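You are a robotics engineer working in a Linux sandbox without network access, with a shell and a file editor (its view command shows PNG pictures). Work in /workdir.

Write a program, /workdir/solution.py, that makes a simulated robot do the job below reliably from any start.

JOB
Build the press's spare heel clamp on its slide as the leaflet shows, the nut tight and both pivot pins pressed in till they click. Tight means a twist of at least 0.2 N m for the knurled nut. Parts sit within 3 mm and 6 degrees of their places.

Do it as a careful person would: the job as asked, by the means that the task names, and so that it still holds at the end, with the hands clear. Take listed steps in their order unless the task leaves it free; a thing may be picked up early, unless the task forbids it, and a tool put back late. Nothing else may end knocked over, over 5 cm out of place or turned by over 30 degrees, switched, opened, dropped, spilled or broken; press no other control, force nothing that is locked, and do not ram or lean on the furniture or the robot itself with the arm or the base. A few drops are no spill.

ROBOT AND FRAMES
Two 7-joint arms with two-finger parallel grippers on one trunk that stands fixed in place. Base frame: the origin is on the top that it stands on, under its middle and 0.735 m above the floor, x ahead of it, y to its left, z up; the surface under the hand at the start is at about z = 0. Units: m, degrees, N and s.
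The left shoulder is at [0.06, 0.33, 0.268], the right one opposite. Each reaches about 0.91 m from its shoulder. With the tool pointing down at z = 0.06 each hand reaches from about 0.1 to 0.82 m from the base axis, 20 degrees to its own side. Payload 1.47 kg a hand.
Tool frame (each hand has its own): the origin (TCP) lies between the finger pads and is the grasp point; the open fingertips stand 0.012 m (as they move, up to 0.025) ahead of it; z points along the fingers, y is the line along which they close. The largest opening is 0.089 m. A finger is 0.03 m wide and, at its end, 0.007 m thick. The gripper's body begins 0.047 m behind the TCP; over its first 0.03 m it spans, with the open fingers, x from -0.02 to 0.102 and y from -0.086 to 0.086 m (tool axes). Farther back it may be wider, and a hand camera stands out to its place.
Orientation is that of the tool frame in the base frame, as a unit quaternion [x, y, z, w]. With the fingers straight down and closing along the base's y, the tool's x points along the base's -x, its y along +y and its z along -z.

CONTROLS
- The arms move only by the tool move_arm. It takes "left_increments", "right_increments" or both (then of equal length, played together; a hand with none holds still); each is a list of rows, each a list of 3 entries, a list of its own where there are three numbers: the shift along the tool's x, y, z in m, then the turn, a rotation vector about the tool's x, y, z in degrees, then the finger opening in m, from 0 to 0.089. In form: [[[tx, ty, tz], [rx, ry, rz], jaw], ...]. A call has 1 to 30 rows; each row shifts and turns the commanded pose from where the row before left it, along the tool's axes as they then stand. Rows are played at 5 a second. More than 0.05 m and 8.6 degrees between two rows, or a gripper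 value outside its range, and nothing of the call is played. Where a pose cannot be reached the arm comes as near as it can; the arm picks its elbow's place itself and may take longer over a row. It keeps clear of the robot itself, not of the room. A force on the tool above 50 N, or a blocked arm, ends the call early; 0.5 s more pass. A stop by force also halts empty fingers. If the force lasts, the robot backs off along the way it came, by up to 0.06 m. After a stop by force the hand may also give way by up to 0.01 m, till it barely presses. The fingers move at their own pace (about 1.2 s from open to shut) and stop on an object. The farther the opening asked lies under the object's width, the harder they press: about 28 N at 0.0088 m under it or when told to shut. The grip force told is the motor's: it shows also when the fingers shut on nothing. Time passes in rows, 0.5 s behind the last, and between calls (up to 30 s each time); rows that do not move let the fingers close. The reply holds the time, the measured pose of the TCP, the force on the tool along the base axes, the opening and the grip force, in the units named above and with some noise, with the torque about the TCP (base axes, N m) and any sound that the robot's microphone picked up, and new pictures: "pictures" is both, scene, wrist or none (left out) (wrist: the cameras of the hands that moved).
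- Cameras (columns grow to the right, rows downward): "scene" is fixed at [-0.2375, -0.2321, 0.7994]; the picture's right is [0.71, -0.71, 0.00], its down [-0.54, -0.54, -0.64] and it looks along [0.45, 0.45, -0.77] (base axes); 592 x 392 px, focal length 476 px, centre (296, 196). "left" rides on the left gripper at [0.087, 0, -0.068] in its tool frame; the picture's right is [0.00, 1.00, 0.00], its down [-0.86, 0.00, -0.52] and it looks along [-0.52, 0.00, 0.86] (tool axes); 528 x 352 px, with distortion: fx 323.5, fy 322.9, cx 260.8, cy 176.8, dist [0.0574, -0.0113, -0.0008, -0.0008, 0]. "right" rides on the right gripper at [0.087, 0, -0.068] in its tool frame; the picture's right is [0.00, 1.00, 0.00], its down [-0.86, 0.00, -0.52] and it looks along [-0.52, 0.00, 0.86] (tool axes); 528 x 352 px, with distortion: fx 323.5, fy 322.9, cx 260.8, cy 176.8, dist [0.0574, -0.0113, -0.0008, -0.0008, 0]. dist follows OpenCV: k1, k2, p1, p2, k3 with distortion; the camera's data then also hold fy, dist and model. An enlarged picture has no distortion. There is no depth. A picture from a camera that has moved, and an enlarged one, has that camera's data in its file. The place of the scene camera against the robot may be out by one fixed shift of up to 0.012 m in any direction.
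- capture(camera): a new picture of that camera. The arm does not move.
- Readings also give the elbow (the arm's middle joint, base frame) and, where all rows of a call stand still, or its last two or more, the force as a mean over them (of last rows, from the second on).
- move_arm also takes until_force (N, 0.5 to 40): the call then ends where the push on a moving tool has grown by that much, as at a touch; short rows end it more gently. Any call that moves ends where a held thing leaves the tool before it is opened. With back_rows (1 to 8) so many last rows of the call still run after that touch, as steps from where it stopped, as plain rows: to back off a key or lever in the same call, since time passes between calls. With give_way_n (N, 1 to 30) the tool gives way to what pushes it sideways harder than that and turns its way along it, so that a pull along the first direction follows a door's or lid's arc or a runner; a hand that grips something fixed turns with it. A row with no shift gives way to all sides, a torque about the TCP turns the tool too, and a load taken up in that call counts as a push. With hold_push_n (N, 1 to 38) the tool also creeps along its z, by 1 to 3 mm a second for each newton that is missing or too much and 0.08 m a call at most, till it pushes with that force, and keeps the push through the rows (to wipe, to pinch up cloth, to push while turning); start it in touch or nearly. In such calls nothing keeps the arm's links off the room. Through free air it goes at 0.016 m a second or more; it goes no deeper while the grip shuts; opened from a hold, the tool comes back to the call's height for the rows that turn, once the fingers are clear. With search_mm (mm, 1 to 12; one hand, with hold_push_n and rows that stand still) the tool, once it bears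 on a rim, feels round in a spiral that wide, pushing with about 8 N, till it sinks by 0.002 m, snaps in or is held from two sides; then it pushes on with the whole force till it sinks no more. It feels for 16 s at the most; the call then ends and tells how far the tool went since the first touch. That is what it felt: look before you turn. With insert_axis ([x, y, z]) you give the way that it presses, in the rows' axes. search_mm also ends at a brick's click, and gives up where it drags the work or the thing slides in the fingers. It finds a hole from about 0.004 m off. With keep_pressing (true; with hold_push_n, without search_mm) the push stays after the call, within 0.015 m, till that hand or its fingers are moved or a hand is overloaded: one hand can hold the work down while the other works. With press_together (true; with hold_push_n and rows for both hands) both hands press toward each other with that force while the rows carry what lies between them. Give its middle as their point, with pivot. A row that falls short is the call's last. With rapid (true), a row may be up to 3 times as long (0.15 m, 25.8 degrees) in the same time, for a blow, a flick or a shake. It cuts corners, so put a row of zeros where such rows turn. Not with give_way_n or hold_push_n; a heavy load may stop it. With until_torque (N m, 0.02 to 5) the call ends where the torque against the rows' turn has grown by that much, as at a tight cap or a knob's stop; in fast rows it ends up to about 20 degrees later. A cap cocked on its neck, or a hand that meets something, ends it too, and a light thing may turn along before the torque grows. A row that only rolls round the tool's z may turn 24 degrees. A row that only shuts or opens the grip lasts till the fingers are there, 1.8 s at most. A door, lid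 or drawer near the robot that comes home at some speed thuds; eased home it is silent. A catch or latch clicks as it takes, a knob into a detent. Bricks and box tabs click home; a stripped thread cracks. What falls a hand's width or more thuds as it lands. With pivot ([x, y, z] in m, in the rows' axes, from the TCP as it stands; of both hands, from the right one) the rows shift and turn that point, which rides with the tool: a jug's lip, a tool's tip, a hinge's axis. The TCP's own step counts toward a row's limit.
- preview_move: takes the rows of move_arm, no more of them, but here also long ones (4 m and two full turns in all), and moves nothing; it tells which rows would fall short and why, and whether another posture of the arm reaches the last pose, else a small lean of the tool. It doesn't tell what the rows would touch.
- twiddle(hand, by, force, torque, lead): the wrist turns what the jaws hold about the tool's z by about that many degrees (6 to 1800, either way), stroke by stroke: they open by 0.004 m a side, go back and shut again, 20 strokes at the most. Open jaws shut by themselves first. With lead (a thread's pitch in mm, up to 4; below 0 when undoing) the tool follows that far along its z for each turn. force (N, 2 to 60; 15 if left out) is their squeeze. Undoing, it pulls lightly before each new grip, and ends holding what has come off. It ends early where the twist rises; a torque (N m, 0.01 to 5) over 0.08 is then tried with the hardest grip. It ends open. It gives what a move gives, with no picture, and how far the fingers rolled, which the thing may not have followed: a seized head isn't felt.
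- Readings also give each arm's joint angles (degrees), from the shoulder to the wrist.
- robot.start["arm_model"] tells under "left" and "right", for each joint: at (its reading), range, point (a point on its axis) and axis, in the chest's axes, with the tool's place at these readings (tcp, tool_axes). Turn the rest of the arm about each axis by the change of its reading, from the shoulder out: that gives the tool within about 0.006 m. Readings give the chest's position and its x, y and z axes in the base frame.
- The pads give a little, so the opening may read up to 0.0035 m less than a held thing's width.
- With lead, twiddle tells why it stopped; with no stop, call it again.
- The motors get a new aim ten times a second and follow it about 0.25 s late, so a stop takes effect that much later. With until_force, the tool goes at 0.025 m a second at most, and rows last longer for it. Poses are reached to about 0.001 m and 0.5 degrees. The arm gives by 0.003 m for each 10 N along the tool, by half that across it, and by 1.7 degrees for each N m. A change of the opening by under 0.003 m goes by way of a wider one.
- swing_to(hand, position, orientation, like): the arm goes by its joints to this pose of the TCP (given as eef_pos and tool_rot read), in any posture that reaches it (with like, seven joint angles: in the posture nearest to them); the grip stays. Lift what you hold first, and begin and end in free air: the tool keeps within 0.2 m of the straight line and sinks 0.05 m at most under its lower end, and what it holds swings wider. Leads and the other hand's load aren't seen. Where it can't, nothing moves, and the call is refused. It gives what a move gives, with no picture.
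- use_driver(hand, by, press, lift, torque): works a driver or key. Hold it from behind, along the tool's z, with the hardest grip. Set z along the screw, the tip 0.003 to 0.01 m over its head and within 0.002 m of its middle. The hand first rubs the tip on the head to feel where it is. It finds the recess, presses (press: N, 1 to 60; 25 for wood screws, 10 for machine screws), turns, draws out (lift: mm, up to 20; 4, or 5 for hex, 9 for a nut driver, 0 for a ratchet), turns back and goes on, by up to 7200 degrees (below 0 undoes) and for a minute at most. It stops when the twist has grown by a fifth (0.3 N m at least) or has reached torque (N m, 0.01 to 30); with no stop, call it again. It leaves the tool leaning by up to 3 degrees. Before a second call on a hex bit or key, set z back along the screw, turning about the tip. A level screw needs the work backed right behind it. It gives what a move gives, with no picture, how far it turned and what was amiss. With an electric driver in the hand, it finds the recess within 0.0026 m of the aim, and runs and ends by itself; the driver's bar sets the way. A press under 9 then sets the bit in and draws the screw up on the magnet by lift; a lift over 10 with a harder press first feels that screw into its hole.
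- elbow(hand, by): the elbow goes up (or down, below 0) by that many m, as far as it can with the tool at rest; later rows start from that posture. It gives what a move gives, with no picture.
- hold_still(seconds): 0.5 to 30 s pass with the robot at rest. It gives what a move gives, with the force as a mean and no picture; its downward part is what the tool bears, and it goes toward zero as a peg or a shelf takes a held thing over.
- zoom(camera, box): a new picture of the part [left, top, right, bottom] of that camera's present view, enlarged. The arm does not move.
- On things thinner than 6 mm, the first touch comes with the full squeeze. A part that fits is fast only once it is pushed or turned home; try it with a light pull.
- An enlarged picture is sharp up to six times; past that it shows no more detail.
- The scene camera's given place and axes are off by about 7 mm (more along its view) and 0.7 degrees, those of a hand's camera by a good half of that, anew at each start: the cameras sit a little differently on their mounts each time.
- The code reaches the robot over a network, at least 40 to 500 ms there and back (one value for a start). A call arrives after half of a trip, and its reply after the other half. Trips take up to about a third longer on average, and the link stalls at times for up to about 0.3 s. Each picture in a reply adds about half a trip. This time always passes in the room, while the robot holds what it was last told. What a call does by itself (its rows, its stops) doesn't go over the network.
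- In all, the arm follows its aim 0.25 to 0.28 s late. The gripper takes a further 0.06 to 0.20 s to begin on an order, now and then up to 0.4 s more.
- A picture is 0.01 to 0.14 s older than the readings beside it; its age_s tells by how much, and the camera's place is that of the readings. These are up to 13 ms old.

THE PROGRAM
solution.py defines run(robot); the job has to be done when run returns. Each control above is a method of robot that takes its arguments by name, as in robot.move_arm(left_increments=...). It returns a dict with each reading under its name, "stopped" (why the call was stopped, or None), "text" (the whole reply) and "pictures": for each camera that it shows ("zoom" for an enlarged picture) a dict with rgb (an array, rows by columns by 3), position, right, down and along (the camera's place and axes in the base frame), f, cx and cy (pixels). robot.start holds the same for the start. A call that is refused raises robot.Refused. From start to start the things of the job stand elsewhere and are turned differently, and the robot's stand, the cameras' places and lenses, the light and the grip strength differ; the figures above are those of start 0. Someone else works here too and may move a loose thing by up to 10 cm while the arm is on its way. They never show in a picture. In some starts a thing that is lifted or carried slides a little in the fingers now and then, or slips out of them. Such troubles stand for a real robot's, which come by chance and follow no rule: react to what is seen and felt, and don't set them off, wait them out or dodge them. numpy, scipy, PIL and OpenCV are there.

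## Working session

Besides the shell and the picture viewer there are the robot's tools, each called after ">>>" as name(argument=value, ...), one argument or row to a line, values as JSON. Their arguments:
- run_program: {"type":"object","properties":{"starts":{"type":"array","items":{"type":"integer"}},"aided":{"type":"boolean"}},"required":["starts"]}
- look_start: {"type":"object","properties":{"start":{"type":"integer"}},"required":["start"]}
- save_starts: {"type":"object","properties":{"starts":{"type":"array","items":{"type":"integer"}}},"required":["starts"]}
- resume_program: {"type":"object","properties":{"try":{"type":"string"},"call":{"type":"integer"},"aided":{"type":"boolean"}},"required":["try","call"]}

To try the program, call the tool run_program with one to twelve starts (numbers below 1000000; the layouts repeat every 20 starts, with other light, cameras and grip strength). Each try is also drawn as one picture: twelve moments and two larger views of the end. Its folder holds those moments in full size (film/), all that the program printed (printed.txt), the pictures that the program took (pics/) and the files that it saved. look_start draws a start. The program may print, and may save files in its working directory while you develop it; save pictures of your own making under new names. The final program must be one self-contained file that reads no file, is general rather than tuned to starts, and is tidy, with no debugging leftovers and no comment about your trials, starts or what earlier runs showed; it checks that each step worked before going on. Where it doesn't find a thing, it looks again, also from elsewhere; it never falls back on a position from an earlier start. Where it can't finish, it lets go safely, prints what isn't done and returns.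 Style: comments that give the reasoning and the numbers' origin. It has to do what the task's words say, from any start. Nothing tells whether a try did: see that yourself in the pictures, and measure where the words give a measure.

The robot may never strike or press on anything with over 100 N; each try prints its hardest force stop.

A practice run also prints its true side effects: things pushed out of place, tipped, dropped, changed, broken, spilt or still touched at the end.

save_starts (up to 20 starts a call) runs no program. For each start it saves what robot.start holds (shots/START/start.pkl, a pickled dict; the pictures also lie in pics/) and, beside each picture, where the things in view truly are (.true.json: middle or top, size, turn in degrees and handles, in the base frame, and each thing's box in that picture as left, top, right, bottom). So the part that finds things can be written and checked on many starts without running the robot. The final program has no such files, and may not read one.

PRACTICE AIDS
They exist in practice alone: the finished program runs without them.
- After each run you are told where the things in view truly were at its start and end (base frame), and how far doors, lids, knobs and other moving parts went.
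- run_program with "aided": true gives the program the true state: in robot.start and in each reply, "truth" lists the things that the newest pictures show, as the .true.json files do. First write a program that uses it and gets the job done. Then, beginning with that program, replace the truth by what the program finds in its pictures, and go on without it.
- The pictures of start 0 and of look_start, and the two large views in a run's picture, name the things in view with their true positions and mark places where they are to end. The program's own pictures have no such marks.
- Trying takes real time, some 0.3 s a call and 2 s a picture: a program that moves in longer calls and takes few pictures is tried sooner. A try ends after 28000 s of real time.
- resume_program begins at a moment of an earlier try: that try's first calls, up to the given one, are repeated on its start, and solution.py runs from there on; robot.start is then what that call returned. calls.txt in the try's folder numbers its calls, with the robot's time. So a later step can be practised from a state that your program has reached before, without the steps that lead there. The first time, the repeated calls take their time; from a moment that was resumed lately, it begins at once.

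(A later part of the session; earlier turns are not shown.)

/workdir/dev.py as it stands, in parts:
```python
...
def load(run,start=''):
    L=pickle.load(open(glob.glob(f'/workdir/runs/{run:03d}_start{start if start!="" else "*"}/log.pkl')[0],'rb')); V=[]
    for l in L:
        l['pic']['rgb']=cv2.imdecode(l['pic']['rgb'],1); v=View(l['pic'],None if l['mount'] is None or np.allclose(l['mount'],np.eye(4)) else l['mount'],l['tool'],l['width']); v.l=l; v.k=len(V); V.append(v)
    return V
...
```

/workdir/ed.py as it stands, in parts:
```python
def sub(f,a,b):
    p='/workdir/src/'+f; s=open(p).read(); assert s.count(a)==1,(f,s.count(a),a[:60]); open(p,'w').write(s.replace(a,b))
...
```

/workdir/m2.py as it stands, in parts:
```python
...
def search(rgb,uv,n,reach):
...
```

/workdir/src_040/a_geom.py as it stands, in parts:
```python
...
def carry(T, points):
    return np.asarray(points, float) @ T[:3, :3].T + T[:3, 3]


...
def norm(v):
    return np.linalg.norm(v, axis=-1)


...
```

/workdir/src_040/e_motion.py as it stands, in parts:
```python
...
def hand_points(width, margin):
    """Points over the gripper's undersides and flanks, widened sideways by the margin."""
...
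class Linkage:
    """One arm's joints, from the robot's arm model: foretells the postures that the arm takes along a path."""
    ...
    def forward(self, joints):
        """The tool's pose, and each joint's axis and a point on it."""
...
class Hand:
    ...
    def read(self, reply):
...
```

```bash
cd /workdir && cat src/e_motion.py
```

```text
# ---------------------------------------------------------------- moving

class Setback(Exception):
    """A step did not go as planned; it may be tried again."""


class Stuck(Exception):
    """The job cannot go on."""


@functools.lru_cache(maxsize=None)
def hand_points(width, margin):
    """Points over the gripper's undersides and flanks, widened sideways by the margin."""
    points = []
    for k, (x0, x1, y0, y1, z0, z1) in enumerate(hand_boxes(width)):
        step, grow, sink = (4.5, margin, 0) if k < 4 else (8, margin, 1) if k < 10 else (22, margin + 6, 6)
        x, y = (np.linspace(a - grow, b + grow, int((b - a + 2 * grow) / step) + 2) for a, b in ((x0, x1), (y0, y1)))
        points += itertools.product(x, y, [z1 + sink] if k < 10 else [z1 + sink, (z0 + z1) / 2, z0])
    return np.array(points)


class Bench:
    """What is known to stand where: name -> (solid, pose)."""

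    def __init__(self):
        self.things = {"trunk": (TRUNK, flat())}
        for side, shoulder in SHOULDER.items():
            self.things[side + " column"] = (ARM_COLUMN, flat(*shoulder[:2]))
            self.things[side + " base"] = (ARM_BASE, flat(*shoulder[:2]))

    def touches(self, points, but=(), berth=0, only=None):
        """Is any point inside a thing? With a berth, the low things count as boxes that much wider all round."""
        for name, (solid, T) in self.things.items():
            if name not in but and name in (only or self.things):
                local, (low, high) = carry(inv(T), points), solid.bounds
                grow = berth if high[2] < 100 else 0
                near = ((local > low - (grow, grow, 0)) & (local < high + (grow, grow, 0))).all(1)
                if near.any() and (grow or solid.contains(local[near]).any()):
                    return True
        return False

    def around(self, name, T=None):
        """The things near enough to the named one to hide some of it."""
        place = (self.things[name][1] if T is None else T)[:2, 3]
        return [(solid, T) for other, (solid, T) in self.things.items()
                if other not in (name, "wall", "leaflet") and solid is not ARM_BASE and norm(T[:2, 3] - place) < 200]

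    def clearance(self, T, width, but=()):
        """Roughly how much room the gripper has at the pose T: 0 if it would touch something."""
        if carry(T, hand_points(width, -1.5))[:, 2].min() < 0.5:
            return 0
        for margin in (12, 8, 5, 3, 1.5):
            if not self.touches(carry(T, hand_points(width, margin)), but):
                return margin
        return 0


class Linkage:
    """One arm's joints, from the robot's arm model: foretells the postures that the arm takes along a path."""

    # Balls round the upper arm (3), the forearm (4), the wrist (2), the gripper (2) and the camera.
    RADII = np.array([75, 75, 85, 70, 60, 60, 65, 55, 55, 65, 75, 35])

    def __init__(self, model, chest):
        self.zero, self.limits = np.array(model["at"]), np.array(model["range"])
        self.axes, self.points = np.array(model["axis"]), 1000 * np.array(model["point"]) + chest
        self.tool = pose(1000 * np.array(model["tcp"]) + chest)
        self.tool[:3, :3] = Rotation.from_matrix(np.transpose(model["tool_axes"])).as_matrix()

    def forward(self, joints):
        """The tool's pose, and each joint's axis and a point on it."""
        T, axes, points = np.eye(4), [], []
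        for axis, point, angle in zip(self.axes, self.points, joints - self.zero):
            axes.append(T[:3, :3] @ axis)
            points.append(carry(T, point))
            turn = pose(turn=axis * angle)
            turn[:3, 3] = point - turn[:3, :3] @ point
            T = T @ turn
        return T @ self.tool, np.array(axes), np.array(points)

    def jacobian(self, joints):
        T, axes, points = self.forward(joints)
        return T, np.vstack([np.cross(axes, T[:3, 3] - points).T / 1000, axes.T])

    def step_to(self, joints, goal):
        """The posture that reaches a nearby goal with the least turning, as the robot picks it; None if none does."""
        for _ in range(10):
            T, jacobian = self.jacobian(joints)
            miss = np.r_[(goal[:3, 3] - T[:3, 3]) / 1000, np.radians(turn_of(goal @ inv(T)))]
            if norm(miss) < 0.001:
                return joints
            change = np.degrees(np.linalg.pinv(jacobian) @ miss)
            free = ~(((joints <= self.limits[:, 0]) & (change < 0)) | ((joints >= self.limits[:, 1]) & (change > 0)))
            if not free.all():
                change = np.degrees(np.linalg.pinv(jacobian * free) @ miss)
            joints = np.clip(joints + change / max(1, np.abs(change).max() / 20), *self.limits.T)
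        return None

    def at_limit(self, joints):
        return bool(((joints < self.limits[:, 0] + 1) | (joints > self.limits[:, 1] - 1)).any() or abs(joints[6]) > 168)

    def raising_elbow(self, joints):
        """The postures through which the elbow gets to its highest while the tool stays."""
        goal, postures = self.forward(joints)[0], [joints]
        for _ in range(60):
            swivel = 5 * np.linalg.svd(self.jacobian(postures[-1])[1])[2][-1]
            tries = [self.step_to(postures[-1] + sign * swivel, goal) for sign in (-1, 1)]
            tries = [q for q in tries if q is not None and not self.at_limit(q)]
            best = max([postures[-1]] + tries, key=self.elbow_height)
            if self.elbow_height(best) < self.elbow_height(postures[-1]) + 0.5:
                break
            postures.append(best)
        return postures

    def elbow_height(self, joints):
        return self.forward(joints)[2][3, 2]

    def balls(self, joints):
        T, axes, (shoulder, _, upper, elbow, wrist, _, _) = self.forward(joints)
        toward_elbow = axes[4] * np.sign(axes[4] @ (elbow - wrist))
        return np.vstack([shoulder + np.outer([0.45, 0.8], upper - shoulder), elbow,
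                          wrist + np.outer([310, 210, 105, 0], toward_elbow),
                          carry(T, [(0, 0, -260), (0, 0, -190), (0, 0, -120), (0, 0, -45), (90, 0, -80)])])


class Hand:
    """One arm. Rows act on the commanded pose, which the robot does not report, so it is tracked here as `aim`."""

    SCATTER = 0.6  # the joints settle in steps of about 0.15 degrees: the tool stands this far from its aim

    def __init__(self, robot, side):
        self.robot, self.side, self.shoulder = robot, side, SHOULDER[side]
        self.jaw, self.mount_error, self.parked, self.clicks = 89, None, False, 0
        self.held = None  # the pose of the part in the jaws, in the tool's frame
        self.linkage = Linkage(robot.start["arm_model"][side], 1000 * np.array(robot.start["chest position"]))
        self.lens = robot.start["pictures"][side]
        self.read(robot.start)
        self.reset_aim()

    def read(self, reply):
        self.reply = reply
        self.T = pose(1000 * np.array(reply[self.side + "_eef_pos"]))
        self.T[:3, :3] = Rotation.from_quat(reply[self.side + "_tool_rot"]).as_matrix()
        self.width = 1000 * np.float64(reply[self.side + "_width"])
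        self.force = np.array(reply[self.side + "_wrist_force"])
        self.moment = np.array(reply[self.side + "_moment"])
        self.joints = np.array(reply[self.side + "_joint angles"])
        self.clicks += "snap" in reply["text"] or "click" in reply["text"]

    def reset_aim(self):
        self.aim, self.doubt, self.turn_samples = self.T.copy(), self.SCATTER ** 2, 1

    def correct_aim(self, travel):
        """Averages the scattered readings into the aim (a scalar Kalman filter); only valid without load."""
        self.doubt += (0.003 * travel) ** 2 + 0.01
        gain = self.doubt / (self.doubt + self.SCATTER ** 2)
        self.doubt *= 1 - gain
        self.turn_samples = min(self.turn_samples + 1, 5)
        miss = inv(self.aim) @ self.T
        self.aim = self.aim @ pose(gain * miss[:3, 3], turn_of(miss) / self.turn_samples)

    def rows(self, poses, jaws):
        steps = [inv(a) @ b for a, b in zip([self.aim] + poses, poses)]
        rows = [[np.round(step[:3, 3] / 1000, 7).tolist(), np.round(turn_of(step), 5).tolist(), float(jaw) / 1000]
                for step, jaw in zip(steps, jaws)]
        return {self.side + "_increments": rows}

    def play(self, poses, jaws=None, **options):
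        """Moves through the poses, one a row. Returns whether a stop that was asked for ended the move."""
        jaws = [self.jaw] * len(poses) if jaws is None else jaws
        for k in range(0, len(poses), 30):
            start, end = self.aim, poses[k:k + 30][-1]
            self.read(self.robot.move_arm(**self.rows(poses[k:k + 30], jaws[k:k + 30]), **options))
            self.jaw = jaws[k:k + 30][-1]
            stopped = self.reply["stopped"] or ""
            miss, travel = inv(end) @ self.T, norm(end[:3, 3] - start[:3, 3])
            # An aim that is turned by 1 degree leads astray by 2 % of the way.
            astray = norm(miss[:3, 3]) > 5 + 2 * self.doubt ** 0.5 + 0.02 * travel or norm(turn_of(miss)) > 2.5
            if stopped or astray or "hold_push_n" in options:
                self.reset_aim()
                if not stopped:
                    # A search that runs out leaves the aim on its spiral, and the arm sprung by 0.4 a newton.
                    self.aim[:3, 3] -= 0.4 * self.force
                    self.doubt += options.get("search_mm", 0) ** 2
            else:
                self.aim = end.copy()
                if norm(self.force[:2]) < 2.5 and self.force[2] < 2:
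                    self.correct_aim(travel)
            if "left the tool" in stopped:
                raise Setback("it slipped out of the fingers")
            if stopped and options:
                return True
            if stopped or (astray and not options):
                raise Setback(f"the {self.side} hand did not get to its goal {stopped}")
        return False

    def line(self, goal, step, **options):
        """Straight to the goal in rows of at most `step`."""
        change = inv(self.aim) @ goal
        count = int(max(norm(change[:3, 3]) / step, norm(turn_of(change)) / 5)) + 1
        return self.play([self.aim @ pose(s * change[:3, 3], s * turn_of(change))
                          for s in np.arange(1, count + 1) / count], **options)

    def rise(self, by, step=10, **options):
        return self.line(flat(z=by) @ self.aim, step, **options)

    def grip(self, width):
        self.play([self.aim], [width])

    def holds_twist(self, by, torque):
        """Turns what lies between the jaws with the hardest grip. Did the twist rise to that torque (N m)?"""
        self.read(self.robot.twiddle(hand=self.side, by=by, force=40, torque=torque, lead=1.25))
        self.reset_aim()
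        return "torque asked" in (self.reply["stopped"] or "")

    def polar(self, T):
        """A pose as azimuth, radius and height about the shoulder, yaw against the azimuth, and lean (2 numbers).

        Joint 7 ends where that yaw is near 180, so paths in these numbers never run into its stop."""
        dx, dy = T[:2, 3] - self.shoulder[:2]
        azimuth, yaw = np.degrees(np.arctan2(dy, dx)), yaw_of(T @ downward())
        lean = turn_of(flat(yaw=-azimuth) @ T @ inv(downward(yaw=yaw - azimuth)))
        return np.r_[azimuth, np.hypot(dx, dy), T[2, 3], wrap(yaw - azimuth), lean[:2]]

    def unwind(self):
        """Turns joint 7 back toward its middle: the tool may begin wound further than the 180 that `polar` covers."""
        eased = np.r_[self.joints[:6], np.clip(self.joints[6], -70, 70)]
        self.line(self.aim @ inv(self.linkage.forward(self.joints)[0]) @ self.linkage.forward(eased)[0], 40)

    def from_polar(self, q):
        return flat(*self.shoulder[:2], 0, q[0]) @ pose((q[1], 0, q[2]), (q[4], q[5], 0)) @ downward(yaw=q[3])

    def sweep(self, start, goal, step=40.0, turn=8.0):
        """Poses on an arc round the shoulder from start (left out) to goal."""
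        a, b = self.polar(start), self.polar(goal)
        d = b - a
        way = norm([np.radians(d[0]) * max(a[1], b[1]), d[1], d[2]])
        leaning = norm(d[4:]) + abs(np.radians(d[0])) * max(norm(a[4:]), norm(b[4:]))
        count = int(max(way / step, (abs(d[0] + d[3]) + leaning) / turn)) + 1
        return [self.from_polar(a + d * k / count) for k in range(1, count + 1)]

    def strain(self, T):
        """A cost for an awkward pose: the arm folded (limit 135) or stretched (limit 648), joint 7 near its end,
        or the wrist near the other arm's shoulder."""
        flange = carry(T, (0, 0, -247)) - self.shoulder  # joint 6 lies 247 behind the TCP and 76 aside
        outward = unit(flange * (1, 1, 0))
        stretch = norm(flange - 76 * unit(outward - T[:3, 2] * (outward @ T[:3, 2])))
        twist = abs(self.polar(T)[3])
        gap = norm(flange[:2] + (0, 2 * self.shoulder[1]))
        if stretch > 640 or twist > 165 or gap < 200 or T[2, 2] > -0.3:
            return np.inf
        return (max(0, 150 - stretch) / 15 + max(0, stretch - 400) / 150 + max(0, twist - 125) / 12 + twist / 400
                + max(0, 280 - gap) / 20)

    def reaches(self, goals):
        """Asks the robot whether it can go through these poses."""
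        poses = []
        for goal in goals:
            poses += self.sweep(poses[-1] if poses else self.aim, goal, 150, 60)
        try:
            reply = self.robot.preview_move(**self.rows(poses, [self.jaw] * len(poses)))
        except self.robot.Refused:
            return False
        return "every row is in reach" in reply["text"]

    def look(self, at=None):
        """A picture from this hand's camera, enlarged round the given points if there are any."""
        size = np.array(self.lens["rgb"].shape[1::-1])
        low, high = np.zeros(2), size
        if at is not None:
            local = carry(inv(self.T @ CAMERA_MOUNT @ (flat() if self.mount_error is None else self.mount_error)), at)
            pixels = local[:, :2] / np.maximum(local[:, 2:], 1) * self.lens["f"] + (self.lens["cx"], self.lens["cy"])
            half = size * np.clip((np.ptp(pixels, axis=0) / size).max(), 0.25, 1) / 2
            centre = np.clip((pixels.min(0) + pixels.max(0)) / 2, half, size - half)
            low, high = centre - half, centre + half
        reply = self.robot.zoom(camera=self.side, box=[int(round(v)) for v in (*low, *high)])
        return View(reply["pictures"]["zoom"], self.mount_error, self.T, self.width)


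CAMERA_MOUNT = pose((86.5, 0, -68), (0, -31.13, 0)) @ flat(yaw=90)  # columns: right, down, along in tool axes
```

```bash
cd /workdir && sed -n 1,126p src/g_job.py
```

```text
# ---------------------------------------------------------------- the job

HIGH = 330  # a TCP this high clears the leaflet, the tallest thing on the bench
ALL_ROUND = unit(np.array([d for d in itertools.product((-1.0, 0.0, 1.0), repeat=3) if any(d)]))
# In the slide's frame: the walls behind the bench and at its left end, and the back of the bench to the right of the
# work, where things may be as tall as the leaflet.
WALLS = Solid(100).prism(rounded(505, 1500, -1500, 1500, 1), 0, 2000).prism(rounded(-1500, 520, 945, 1500, 1), 0, 2000)
WALLS.prism(rounded(240, 505, -1500, -330, 1), 0, 265)


class Workplace:
    """Both hands and what they know of the bench: getting about, and finding things."""

    def __init__(self, robot):
        self.robot = robot
        self.hands = [Hand(robot, "left"), Hand(robot, "right")]
        self.bench = Bench()
        self.bench.things["wall"] = (WALLS, flat(220, -365))  # till the slide is found, the arms keep within these
        self.slide = None

    # -- getting about

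    def other(self, hand):
        return self.hands[hand is self.hands[0]]

    def collides(self, hand, joints, T, load=None, but=()):
        """Would the arm meet the other arm or the room? With T, the gripper and its load are tested too."""
        other = self.other(hand)
        balls, radii = hand.linkage.balls(joints), Linkage.RADII
        if (norm(balls[:, None] - other.linkage.balls(other.joints)) < radii[:, None] + radii + 15).any():
            return True
        points = (balls[:9, None] + radii[:9, None, None] * ALL_ROUND).reshape(-1, 3)
        if T is not None:
            own = hand_points(round(max(hand.jaw, hand.width)), 5)
            points = np.vstack([points, carry(T, own if load is None else np.vstack([own, load])) - (0, 0, 10)])
        return self.bench.touches(points, but, berth=13)  # half the step between the poses tested along a path

    def follow(self, hand, joints, poses, strict, gripper=True, load=None, but=()):
        """The posture at the end of the poses, or None if the arm would not get there freely.

        At a joint's end the robot swings the elbow in a way that is hard to foretell; `strict` rules that out."""
        strict = strict and not hand.linkage.at_limit(joints)
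        leaving = self.collides(hand, joints, None)  # a posture may begin within the safety margins
        for k, T in enumerate(poses):
            joints = hand.linkage.step_to(joints, T)
            if joints is None or (strict and hand.linkage.at_limit(joints)):
                return None
            if not self.collides(hand, joints, T if gripper else None, load, but):
                leaving = False
            elif not leaving or k >= (2 if strict else 6):
                return None
        return joints

    def route(self, hand, joints, start, goal, strict, load=None, but=()):
        """Corners of a free way up, across and down to the goal, no higher than needed, and the posture there.

        `load` holds a carried part's points in the tool frame."""
        hang = 0 if load is None else max(0, load[:, 2].max() - 25)
        # At 95 the fingertips pass over the other things on the bench, which stand up to 60 tall.
        lowest = 95 + hang if norm(goal[:2, 3] - start[:2, 3]) > 30 else 0
        heights = (lowest, 115 + hang, 170 + hang, 250, HIGH + hang)
        for height in sorted({max(h, min(start[2, 3], goal[2, 3])) for h in heights}):
            above_start, above_goal = (flat(z=max(0, height - T[2, 3])) @ T for T in (start, goal))
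            corners, posture = [start], joints
            for corner, across in ((above_start, False), (above_goal, True), (goal, False)):
                if posture is not None and not np.allclose(corners[-1], corner):
                    poses = hand.sweep(corners[-1], corner, 25, 14)
                    posture = self.follow(hand, posture, poses, strict, across, load, but)
                    corners.append(corner)
            if posture is not None:
                return corners[1:] or [goal], posture
        return None, None

    def try_travel(self, hand, goal, strict=True, load=None, but=()):
        corners, _ = self.route(hand, hand.joints, hand.aim, goal, strict, load, but)
        if corners is None or not hand.reaches(corners):
            return False
        hand.parked = False
        step = 40 if load is None else 22  # a carried part is moved gently
        hand.play([T for a, b in zip([hand.aim] + corners, corners) for T in hand.sweep(a, b, step)] + [goal])
        return True

    def travel(self, hand, goal, load=None, but=()):
        if not any(self.try_travel(hand, goal, strict, load, but) for strict in (True, False)):
            _dump(self, side=hand.side, goal=goal, load=load, but=but)  #D
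            raise Setback(f"the {hand.side} hand has no free way")

    def raise_elbow(self, hand):
        """The elbow drifts sideways from move to move; this brings it back up."""
        postures = hand.linkage.raising_elbow(hand.joints)
        postures = list(itertools.takewhile(lambda q: not self.collides(hand, q, None), postures))
        if len(postures) > 7:
            rise = hand.linkage.elbow_height(postures[-1]) - hand.linkage.elbow_height(postures[0])
            with contextlib.suppress(self.robot.Refused):
                hand.read(self.robot.elbow(hand=hand.side, by=round(rise / 1000, 4)))
                hand.reset_aim()

    def park(self, hand):
        """Moves the hand up and to its own side, well clear of the other hand's work."""
        work = np.array([carry(self.slide, (x, y, 0))[:2] for x in (-100, 130) for y in (-230, 0, 200, 400)])
        toward, outward = hand.polar(self.slide @ downward())[0], np.sign(hand.shoulder[1])
        twist = np.clip(hand.polar(hand.aim)[3], -100, 100)
        spots = [hand.from_polar([toward + outward * turn, 410, HIGH, twist, 0, 0]) for turn in range(40, 141, 10)]
        spots.sort(key=lambda T: abs(hand.polar(T)[0] - toward) - min(400, norm(work - T[:2, 3]).min()))
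        for strict, spot in itertools.product((True, False), spots):
            if abs(hand.polar(spot)[0]) < 110 and self.try_travel(hand, spot, strict):
                break
        hand.parked = True

    def take_turn(self, hand):
        if not self.other(hand).parked and self.slide is not None:
            self.park(self.other(hand))

    def camera_poses(self, hand, point, distance, slant, twist, aside):
        """(cost, hand, tool pose) for the ways in which the hand can point its camera at the point."""
        now, across = hand.polar(hand.aim), max(0, 300 - norm((point - self.other(hand).shoulder)[:2])) / 40
        for yaw, off in itertools.product(range(0, 360, 20), (0, 15, 31)):
            T = downward(yaw=yaw) @ pose(turn=(0, 31 - off, 0))
            T[:3, 3] = point - carry(T @ CAMERA_MOUNT, (aside, 0, distance))
            turn = abs(hand.polar(T)[3] - now[3]) / 200 if twist is None else abs(hand.polar(T)[3] - twist) / 25
            # A wrist high over the shoulder throws the elbow far out behind it.
            cramped = max(0, 300 - norm((carry(T, (0, 0, -247)) - hand.shoulder)[:2])) / 100
            cost = hand.strain(T) + abs(off - slant) / 25 + turn + cramped + across + 0.5 * hand.parked
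            if cost < np.inf and not self.bench.touches(carry(T, hand_points(89, 9))):
                yield cost, hand, T
```

```bash
cd /workdir && cat src/z_dev.py | head -80; cat forces.py; sed -n 244,250p runs/037_start77/calls.txt | cut -c1-300; grep -n "ARM_COLUMN\|ARM_BASE\|SHOULDER =" src/c_models.py
```

```text
import pickle as _pk, traceback as _tb
np.set_printoptions(suppress=True,linewidth=200,precision=1)
def xyy(T): return f'({T[0,3]:.1f},{T[1,3]:.1f},{T[2,3]:.1f},{yaw_of(T):.1f}'+(f',tilt{tilt_of(T):.0f})' if tilt_of(T)>2 else ')')
def short(r):
    return ' | '.join(l.split('; the commanded')[0] for l in r['text'].split('\n') if not any(l.startswith(k) for k in ('left', 'right', 'chest', 't:')))
_LOG=[]; _STATES=[]; _NOW=[0]
_look=Hand.look
def _look2(self,at=None):
    v=_look(self,at); v.k=len(_LOG)
    _LOG.append(dict(side=self.side,who=[f.name for f in _tb.extract_stack()[-4:-1]],pic=dict(rgb=cv2.imencode('.png',v.rgb)[1],f=v.f,cx=v.centre[0],cy=v.centre[1],position=v.stated[:3,3]/1000,right=v.stated[:3,0],down=v.stated[:3,1],along=v.stated[:3,2]),mount=self.mount_error,tool=self.T,width=self.width,t=_NOW[0],items=[]))
    return v
Hand.look=_look2
def _mark(view,name,T):
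    if hasattr(view,'k') and T is not None: _LOG[view.k]['items'].append((name,T))
def _dump(w,**kw):
    _STATES.append(dict(t=_NOW[0],slide=w.slide,things={n:T for n,(s,T) in w.bench.things.items()},hands=[{k:getattr(h,k) for k in ('T','aim','joints','jaw','width','parked','mount_error')} for h in w.hands],**kw)); print('  STATE',len(_STATES)-1)
class _Spy:
    def __init__(s,r): s._r=r; s._f=open('trace.txt','w'); s._n=0
    def __getattr__(s,k):
        a=getattr(s._r,k)
        if k in('start','Refused'): return a
        def call(**kw):
            s._n+=1; who='<'.join(f.name for f in _tb.extract_stack()[-2:-5:-1])
            try: r=a(**kw)
            except s._r.Refused as e:
                s._f.write(f'{s._n} {k} {who} REFUSED {e}\n'); raise
            _NOW[0]=r.get('t',_NOW[0])
            side='left' if 'left_increments' in kw or 'left' in (kw.get('hand'),kw.get('camera')) else 'right'
            o={x:y for x,y in kw.items() if 'incr' not in x and x not in('hand','camera','box','insert_axis')}
            if side+'_eef_pos' in r and k!='zoom':
                s._f.write(f"{s._n} t{r['t']} {side[0]} {who} {o or ''} p{1000*np.array(r[side+'_eef_pos'])} F{r[side+'_wrist_force']} M{r[side+'_moment']} w{1000*r[side+'_width']:.1f} q{np.array(r[side+'_joint angles']).round().astype(int)} {short(r)}\n")
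                if 'heard' in r['text'] or 'left the tool' in r['text']: print('  SOUND',s._n,r['t'],who,1000*np.array(r[side+'_eef_pos']),short(r)[:150])
            else: s._f.write(f"{s._n} {k} {side[0]} {who} {r['text'][:300] if k!='zoom' and 'every row is in reach' not in r['text'] else len(_LOG)}\n")
            s._f.flush(); return r
        return call
ONLY=None; DROP={}; ROLL=0
def _steps(job,to_do):
    if ONLY: job.inspect=lambda parts,f=job.inspect:f([p for p in parts if p.name in ONLY])
    return [p for p in to_do if ONLY is None or p.name in ONLY]
_insert=Assembly.insert
def _insert2(self,hand,part,grasp):
    if DROP.get(part.name):
        s=DROP[part.name].pop(0); s=np.random.default_rng().uniform(*s); print('  DROP',round(s,2)); goal=hand.aim.copy(); goal[:2,3]+=s*(self.seat_of(part)[:2,3]-goal[:2,3]); goal[2,3]=max(goal[2,3],95-part.solid.bounds[0][2])
        goal=goal@pose(turn=(np.random.default_rng().choice([-1,1])*ROLL,0,0))
        self.travel(hand,goal,carry(hand.held,part.solid.points[::3])); hand.grip(grasp.width+(40 if ROLL else 10)); raise Setback('dropped on purpose')
    return _insert(self,hand,part,grasp)
Assembly.insert=_insert2
#CONFIG
if DROP:
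    _fit=Assembly.fit_part
    def _fit2(self,part):
        try: _fit(self,part)
        except Stuck as e: print('STUCK',e)
    Assembly.fit_part=_fit2
_run=run
def run(robot):
    import sys,io
    out=sys.stdout; sys.stdout=open('dbg.txt','w')
    try: _run(_Spy(robot))
    except Exception:
        _tb.print_exc(file=sys.stdout); out.write('CRASH '+_tb.format_exc()[-100:])
    finally:
        sys.stdout.close(); sys.stdout=out; _pk.dump(_LOG,open('log.pkl','wb')); _pk.dump(_STATES,open('states.pkl','wb'))
import glob,re,sys,numpy as np
for r in sys.argv[1:]:
  for d in sorted(glob.glob(f'runs/{int(r):03d}_start*')):
    for l in open(d+'/trace.txt'):
        m=re.search(r'F\[(.*?)\]',l)
        if m and np.linalg.norm(eval(m[1]))>13 and 'press' not in l: print(d[5:],l[:175].strip())
244 647.7 s move_arm
245 648.2 s preview_move
246 652.2 s move_arm
247 654.3 s move_arm
248 654.7 s zoom
249 655.9 s preview_move
250 657.8 s move_arm
64:ARM_COLUMN = Solid(50).body(0, 0, [(65, 0), (65, 12), (48, 13), (48, 200)])
66:ARM_BASE = Solid(50).body(18.5, 0, [(67, 0), (67, 88), (55, 89), (55, 200)])
67:SHOULDER = {"left": np.array([60, 330, 268.0]), "right": np.array([60, -330, 268.0])}
```

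```bash
cd /workdir && cat > selfd.py <<'E'
import glob,re,pickle,numpy as np,importlib.util,sys
src=''.join(open(f'src/{n}.py').read() for n in 'a_geom b_solid c_models d_vision e_motion'.split())
exec(src)
st=pickle.load(open(sorted(glob.glob('shots/*/start.pkl'))[0],'rb'))
L={s[0]:Linkage(st['arm_model'][s],1000*np.array(st['chest position'])) for s in('left','right')}
out=[]
for d in sorted(glob.glob('runs/03[7-9]_start*')+glob.glob('runs/040_start*')):
    for l in open(d+'/trace.txt'):
        m=re.search(r'^(\d+) t\S+ (\w) (\S+) .*F\[(.*?)\].* w(\S+) q\[(.*?)\]',l)
        if not m: continue
        q=np.array(m[6].split(),float); T,ax,pt=L[m[2]].forward(q)
        P=carry(T,hand_points(max(0,round(float(m[5]))),0))-pt[1]
        s=P@ax[1]
        dd=norm(P-np.outer(np.clip(s,-70,70),ax[1]))
        k=dd.argmin()
        out.append((dd[k],s[k],d[5:],m[1],m[3],m[4],m[5],P[k]))
out.sort(key=lambda e:e[0])
print(len(out))
for e in out[:30]: print(round(e[0]),round(e[1]),*e[2:7],e[7].round())
E
python3 selfd.py
```

```text
Traceback (most recent call last):
  File "/workdir/selfd.py", line 8, in <module>
    for l in open(d+'/trace.txt'):
             ~~~~^^^^^^^^^^^^^^^^
FileNotFoundError: [Errno 2] No such file or directory: 'runs/038_start13/trace.txt'
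```

```bash
cd /workdir && sed -i "s/03\[7-9\]/03[79]/" selfd.py && python3 selfd.py
```

```text
7189
35 85 037_start78 196 play<try_travel<look_at 0.5, 0.3, 0.0 89.0 [ 31.  81. -27.]
37 93 039_start129 118 play<try_travel<look_at 0.4, 0.6, -0.2 88.8 [ 93. -28.  -3.]
37 91 037_start78 199 play<try_travel<look_at -1.0, -0.7, 1.4 89.0 [ 30.  87. -27.]
41 -94 037_start78 216 play<try_travel<look_at -0.5, -0.4, 0.2 89.0 [ 83. -48.  27.]
44 82 037_start78 187 play<try_travel<look_at -0.2, 0.3, 0.7 89.0 [ 40.  76. -35.]
45 57 037_start78 184 play<try_travel<look_at -1.2, 0.0, 0.1 89.0 [68. 27. -2.]
49 100 037_start96 182 play<try_travel<look_at 0.6, 0.1, -0.3 88.8 [ 88.  57. -24.]
50 92 037_start77 247 play<grip<look_at 12.8, 13.3, -1.3 86.4 [-16. 101.   4.]
51 55 037_start78 268 play<try_travel<look_at -1.0, 1.1, 1.3 89.0 [15. 73. 11.]
52 64 040_start139 103 play<try_travel<look_at -0.1, -0.3, -0.2 89.1 [ 66. -46.  17.]
55 85 037_start77 246 play<try_travel<look_at -0.4, -0.5, 0.2 40.0 [-10.  99.  -8.]
56 -16 037_start78 271 play<try_travel<look_at 0.1, -0.8, 0.5 89.0 [ 54.  11. -17.]
57 -23 040_start134 24 play<try_travel<look_at 0.5, -0.5, -0.2 88.7 [ 52. -24.  21.]
59 -16 037_start78 274 play<try_travel<look_at -0.4, -0.2, -1.1 89.0 [ 57.  13. -18.]
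59 0 037_start78 244 play<try_travel<look_at 0.2, 0.0, 0.6 89.0 [ 50.  15. -27.]
59 -27 037_start78 247 play<try_travel<look_at 0.9, -0.1, -0.1 89.0 [ 60.   3. -25.]
60 -12 040_start134 31 play<try_travel<look_at -0.2, 0.3, -0.7 88.7 [28. 50. 21.]
61 129 039_start129 94 play<try_travel<look_at -0.4, 0.1, 0.5 88.8 [120. -49.  -0.]
62 -49 040_start131 24 play<try_travel<look_at 0.4, -0.1, 0.7 88.8 [ 30. -70.  20.]
65 -18 037_start78 223 play<try_travel<look_at -0.1, 0.4, -0.7 89.0 [ 64.  10. -20.]
66 47 040_start139 105 raise_elbow<choose<plan -0.5, -0.4, 0.3 89.1 [ 64. -45.  18.]
67 -93 037_start78 240 play<try_travel<look_at -0.2, -0.8, -0.6 89.0 [108. -13.  29.]
68 -14 037_start78 219 play<try_travel<look_at -0.3, -0.2, 0.0 89.0 [ 65.  15. -18.]
68 -48 037_start77 21 play<try_travel<look_at -0.3, 0.0, 0.3 88.7 [ 33. -72.  24.]
68 -48 040_start137 24 play<try_travel<look_at -0.3, 0.4, 0.2 88.9 [ 36. -71.  25.]
70 65 039_start124 99 play<try_travel<look_at -0.4, 0.1, 0.8 88.3 [ 81. -45. -24.]
71 -46 039_start128 20 play<try_travel<look_at -0.3, 0.5, -0.2 88.9 [ 40. -70.  23.]
73 -52 039_start126 21 play<try_travel<look_at -1.1, 0.2, 0.9 88.8 [ 34. -80.  23.]
74 119 040_start134 306 play<try_travel<look_at -0.3, -0.6, 0.1 88.7 [ 82. 102. -12.]
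75 -21 037_start96 185 play<try_travel<look_at -0.7, -0.1, 0.6 88.8 [ 65. -39.  18.]
```

```bash
cd /workdir && cat ed.py | head -20 && python3 - <<'E'
from ed import *
sub('e_motion','''    def balls(self, joints):
''','''    def grazes_shoulder(self, joints):
        """Would the open gripper come within 10 of the arm's own shoulder, a drum 95 across on joint 2's axis?"""
        T, axes, points = self.forward(joints)
        offsets = carry(T, hand_points(89, 0)) - points[1]
        return norm(offsets - np.outer(np.clip(offsets @ axes[1], -70, 70), axes[1])).min() < 57.5

    def balls(self, joints):
''')
sub('g_job','''        """Would the arm meet the other arm or the room? With T, the gripper and its load are tested too."""
        other = self.other(hand)
''','''        """Would the arm meet itself, the other arm or the room? With T, the gripper and its load are tested too."""
        if hand.linkage.grazes_shoulder(joints):
            return True
        other = self.other(hand)
''')
E
diff -r src src_040; cat build.sh
```

```text
def sub(f,a,b):
    p='/workdir/src/'+f; s=open(p).read(); assert s.count(a)==1,(f,s.count(a),a[:60]); open(p,'w').write(s.replace(a,b))
def between(f,a,z,b):
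    """replace from the start of a up to (not including) z; z=None means to the end"""
    p='/workdir/src/'+f; s=open(p).read(); assert s.count(a)==1,(f,s.count(a),a[:60]); i=s.index(a); j=len(s) if z is None else s.index(z,i+1); open(p,'w').write(s[:i]+b+s[j:])
#!/bin/bash
# build.sh [dev ["python config"]] | build.sh exp.py
cd /workdir; python3 - "$1" "$2" <<'P'
import glob,sys
fs=sorted(glob.glob('src/[a-y]_*.py'))+(['src/z_dev.py'] if sys.argv[1] else [])
if sys.argv[1] not in ('','dev'): fs.append(sys.argv[1])
s='\n\n\n'.join(open(f).read().strip('\n') for f in fs)+'\n'
if not sys.argv[1]: s=''.join(l for l in s.splitlines(True) if not l.rstrip().endswith('#D'))
s=s.replace('#CONFIG',sys.argv[2])
compile(s,'solution.py','exec'); open('solution.py','w').write(s)
PTraceback (most recent call last):
  File "<stdin>", line 2, in <module>
  File "/workdir/ed.py", line 2, in sub
    p='/workdir/src/'+f; s=open(p).read(); assert s.count(a)==1,(f,s.count(a),a[:60]); open(p,'w').write(s.replace(a,b))
                           ~~~~^^^
FileNotFoundError: [Errno 2] No such file or directory: '/workdir/src/e_motion'
```

```bash
cd /workdir && python3 - <<'E'
from ed import *
sub('e_motion.py','''    def balls(self, joints):
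''','''    def grazes_shoulder(self, joints):
        """Would the open gripper come within 10 of the arm's own shoulder, a drum 95 across on joint 2's axis?"""
        T, axes, points = self.forward(joints)
        offsets = carry(T, hand_points(89, 0)) - points[1]
        return norm(offsets - np.outer(np.clip(offsets @ axes[1], -70, 70), axes[1])).min() < 57.5

    def balls(self, joints):
''')
sub('g_job.py','''        """Would the arm meet the other arm or the room? With T, the gripper and its load are tested too."""
        other = self.other(hand)
''','''        """Would the arm meet itself, the other arm or the room? With T, the gripper and its load are tested too."""
        if hand.linkage.grazes_shoulder(joints):
            return True
        other = self.other(hand)
''')
E
diff -r src src_040; cat stress.py | head -60; ./build.sh dev
```

```text
diff -r src/e_motion.py src_040/e_motion.py
118,123d117
<     def grazes_shoulder(self, joints):
<         """Would the open gripper come within 10 of the arm's own shoulder, a drum 95 across on joint 2's axis?"""
<         T, axes, points = self.forward(joints)
<         offsets = carry(T, hand_points(89, 0)) - points[1]
<         return norm(offsets - np.outer(np.clip(offsets @ axes[1], -70, 70), axes[1])).min() < 57.5
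< 
diff -r src/g_job.py src_040/g_job.py
27,29c27
<         """Would the arm meet itself, the other arm or the room? With T, the gripper and its load are tested too."""
<         if hand.linkage.grazes_shoulder(joints):
<             return True
---
>         """Would the arm meet the other arm or the room? With T, the gripper and its load are tested too."""
import os; os.environ['OMP_NUM_THREADS']=os.environ['OPENBLAS_NUM_THREADS']='1'
from dev import *
import multiprocessing as mp, io
cv2.setNumThreads(1)
Hand.reaches=lambda s,g:True
def _tt(s,h):
    o=s.other(h)
    if not o.parked: s.park(o)
def _play(h,poses,jaws=None,**o):
    for T in poses:
        q=h.linkage.step_to(h.joints,T)
        if q is not None: h.joints=q
    h.aim=h.T=poses[-1]; return False
Hand.play=_play
def _re(s,h):
    p=list(itertools.takewhile(lambda q: not s.collides(h,q,None),h.linkage.raising_elbow(h.joints)))
    if len(p)>7: h.joints=p[-1]
Workplace.raise_elbow=_re
def job(a):
    run,s,k,seed=a; rng=np.random.default_rng(seed)
    w,d=state(run,s,k); part=next(p for p in w.parts if p.name==d['step']); w.set_slide(w.slide)
    if w.place_of(part) is None or part.is_pin: return None
    T0=w.place_of(part)
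    for _ in range(50):
        r,a=rng.uniform(40,100),rng.uniform(0,7); m=carry(T0,part.middle)
        T=flat(m[0]+r*np.cos(a),m[1]+r*np.sin(a),0,rng.uniform(-15,15))@flat(-m[0],-m[1])@T0
        P=carry(T,part.solid.points); loc=carry(inv(w.slide),P)
        if loc[:,0].min()>-175 and not w.bench.touches(np.vstack([P+(0,0,.5),P+(0,0,12)]),but=[part.name,'left base','right base','left column','right column','trunk'],berth=8): break
    else: return None
    w.bench.things[part.name]=(part.solid,T)
    with contextlib.redirect_stdout(io.StringIO()):
        try: res=w.plan(part); res='direct' if res[-1] is None else 'drag' if res[2].drags else 'lift'
        except Setback: res='FAIL'
    return res,run,s,k,seed,part.name,T,inv(w.slide)@T
if __name__=='__main__':
    J=[]; seen=set()
    for d in sorted(glob.glob('runs/03[67]_start*')):
        run,s=int(d[5:8]),int(d.split('start')[1])
        if s%20 in seen or s==78: continue
        seen.add(s%20)
        for k,x in enumerate(pickle.load(open(d+'/states.pkl','rb'))):
            if 'step' in x and 'pin' not in x['step']: J+=[(run,s,k,1000*s+10*k+i+int(sys.argv[2])) for i in range(int(sys.argv[1]))]
    with mp.Pool() as p: R=[r for r in p.map(job,J,1) if r]
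    pickle.dump(R,open('stress.pkl','wb'))
    import collections; print(collections.Counter((r[5],r[0]) for r in R))
    for r in R:
        if r[0]=='FAIL': print(r[1:6],xyy(r[6]),xyy(r[7]))
```

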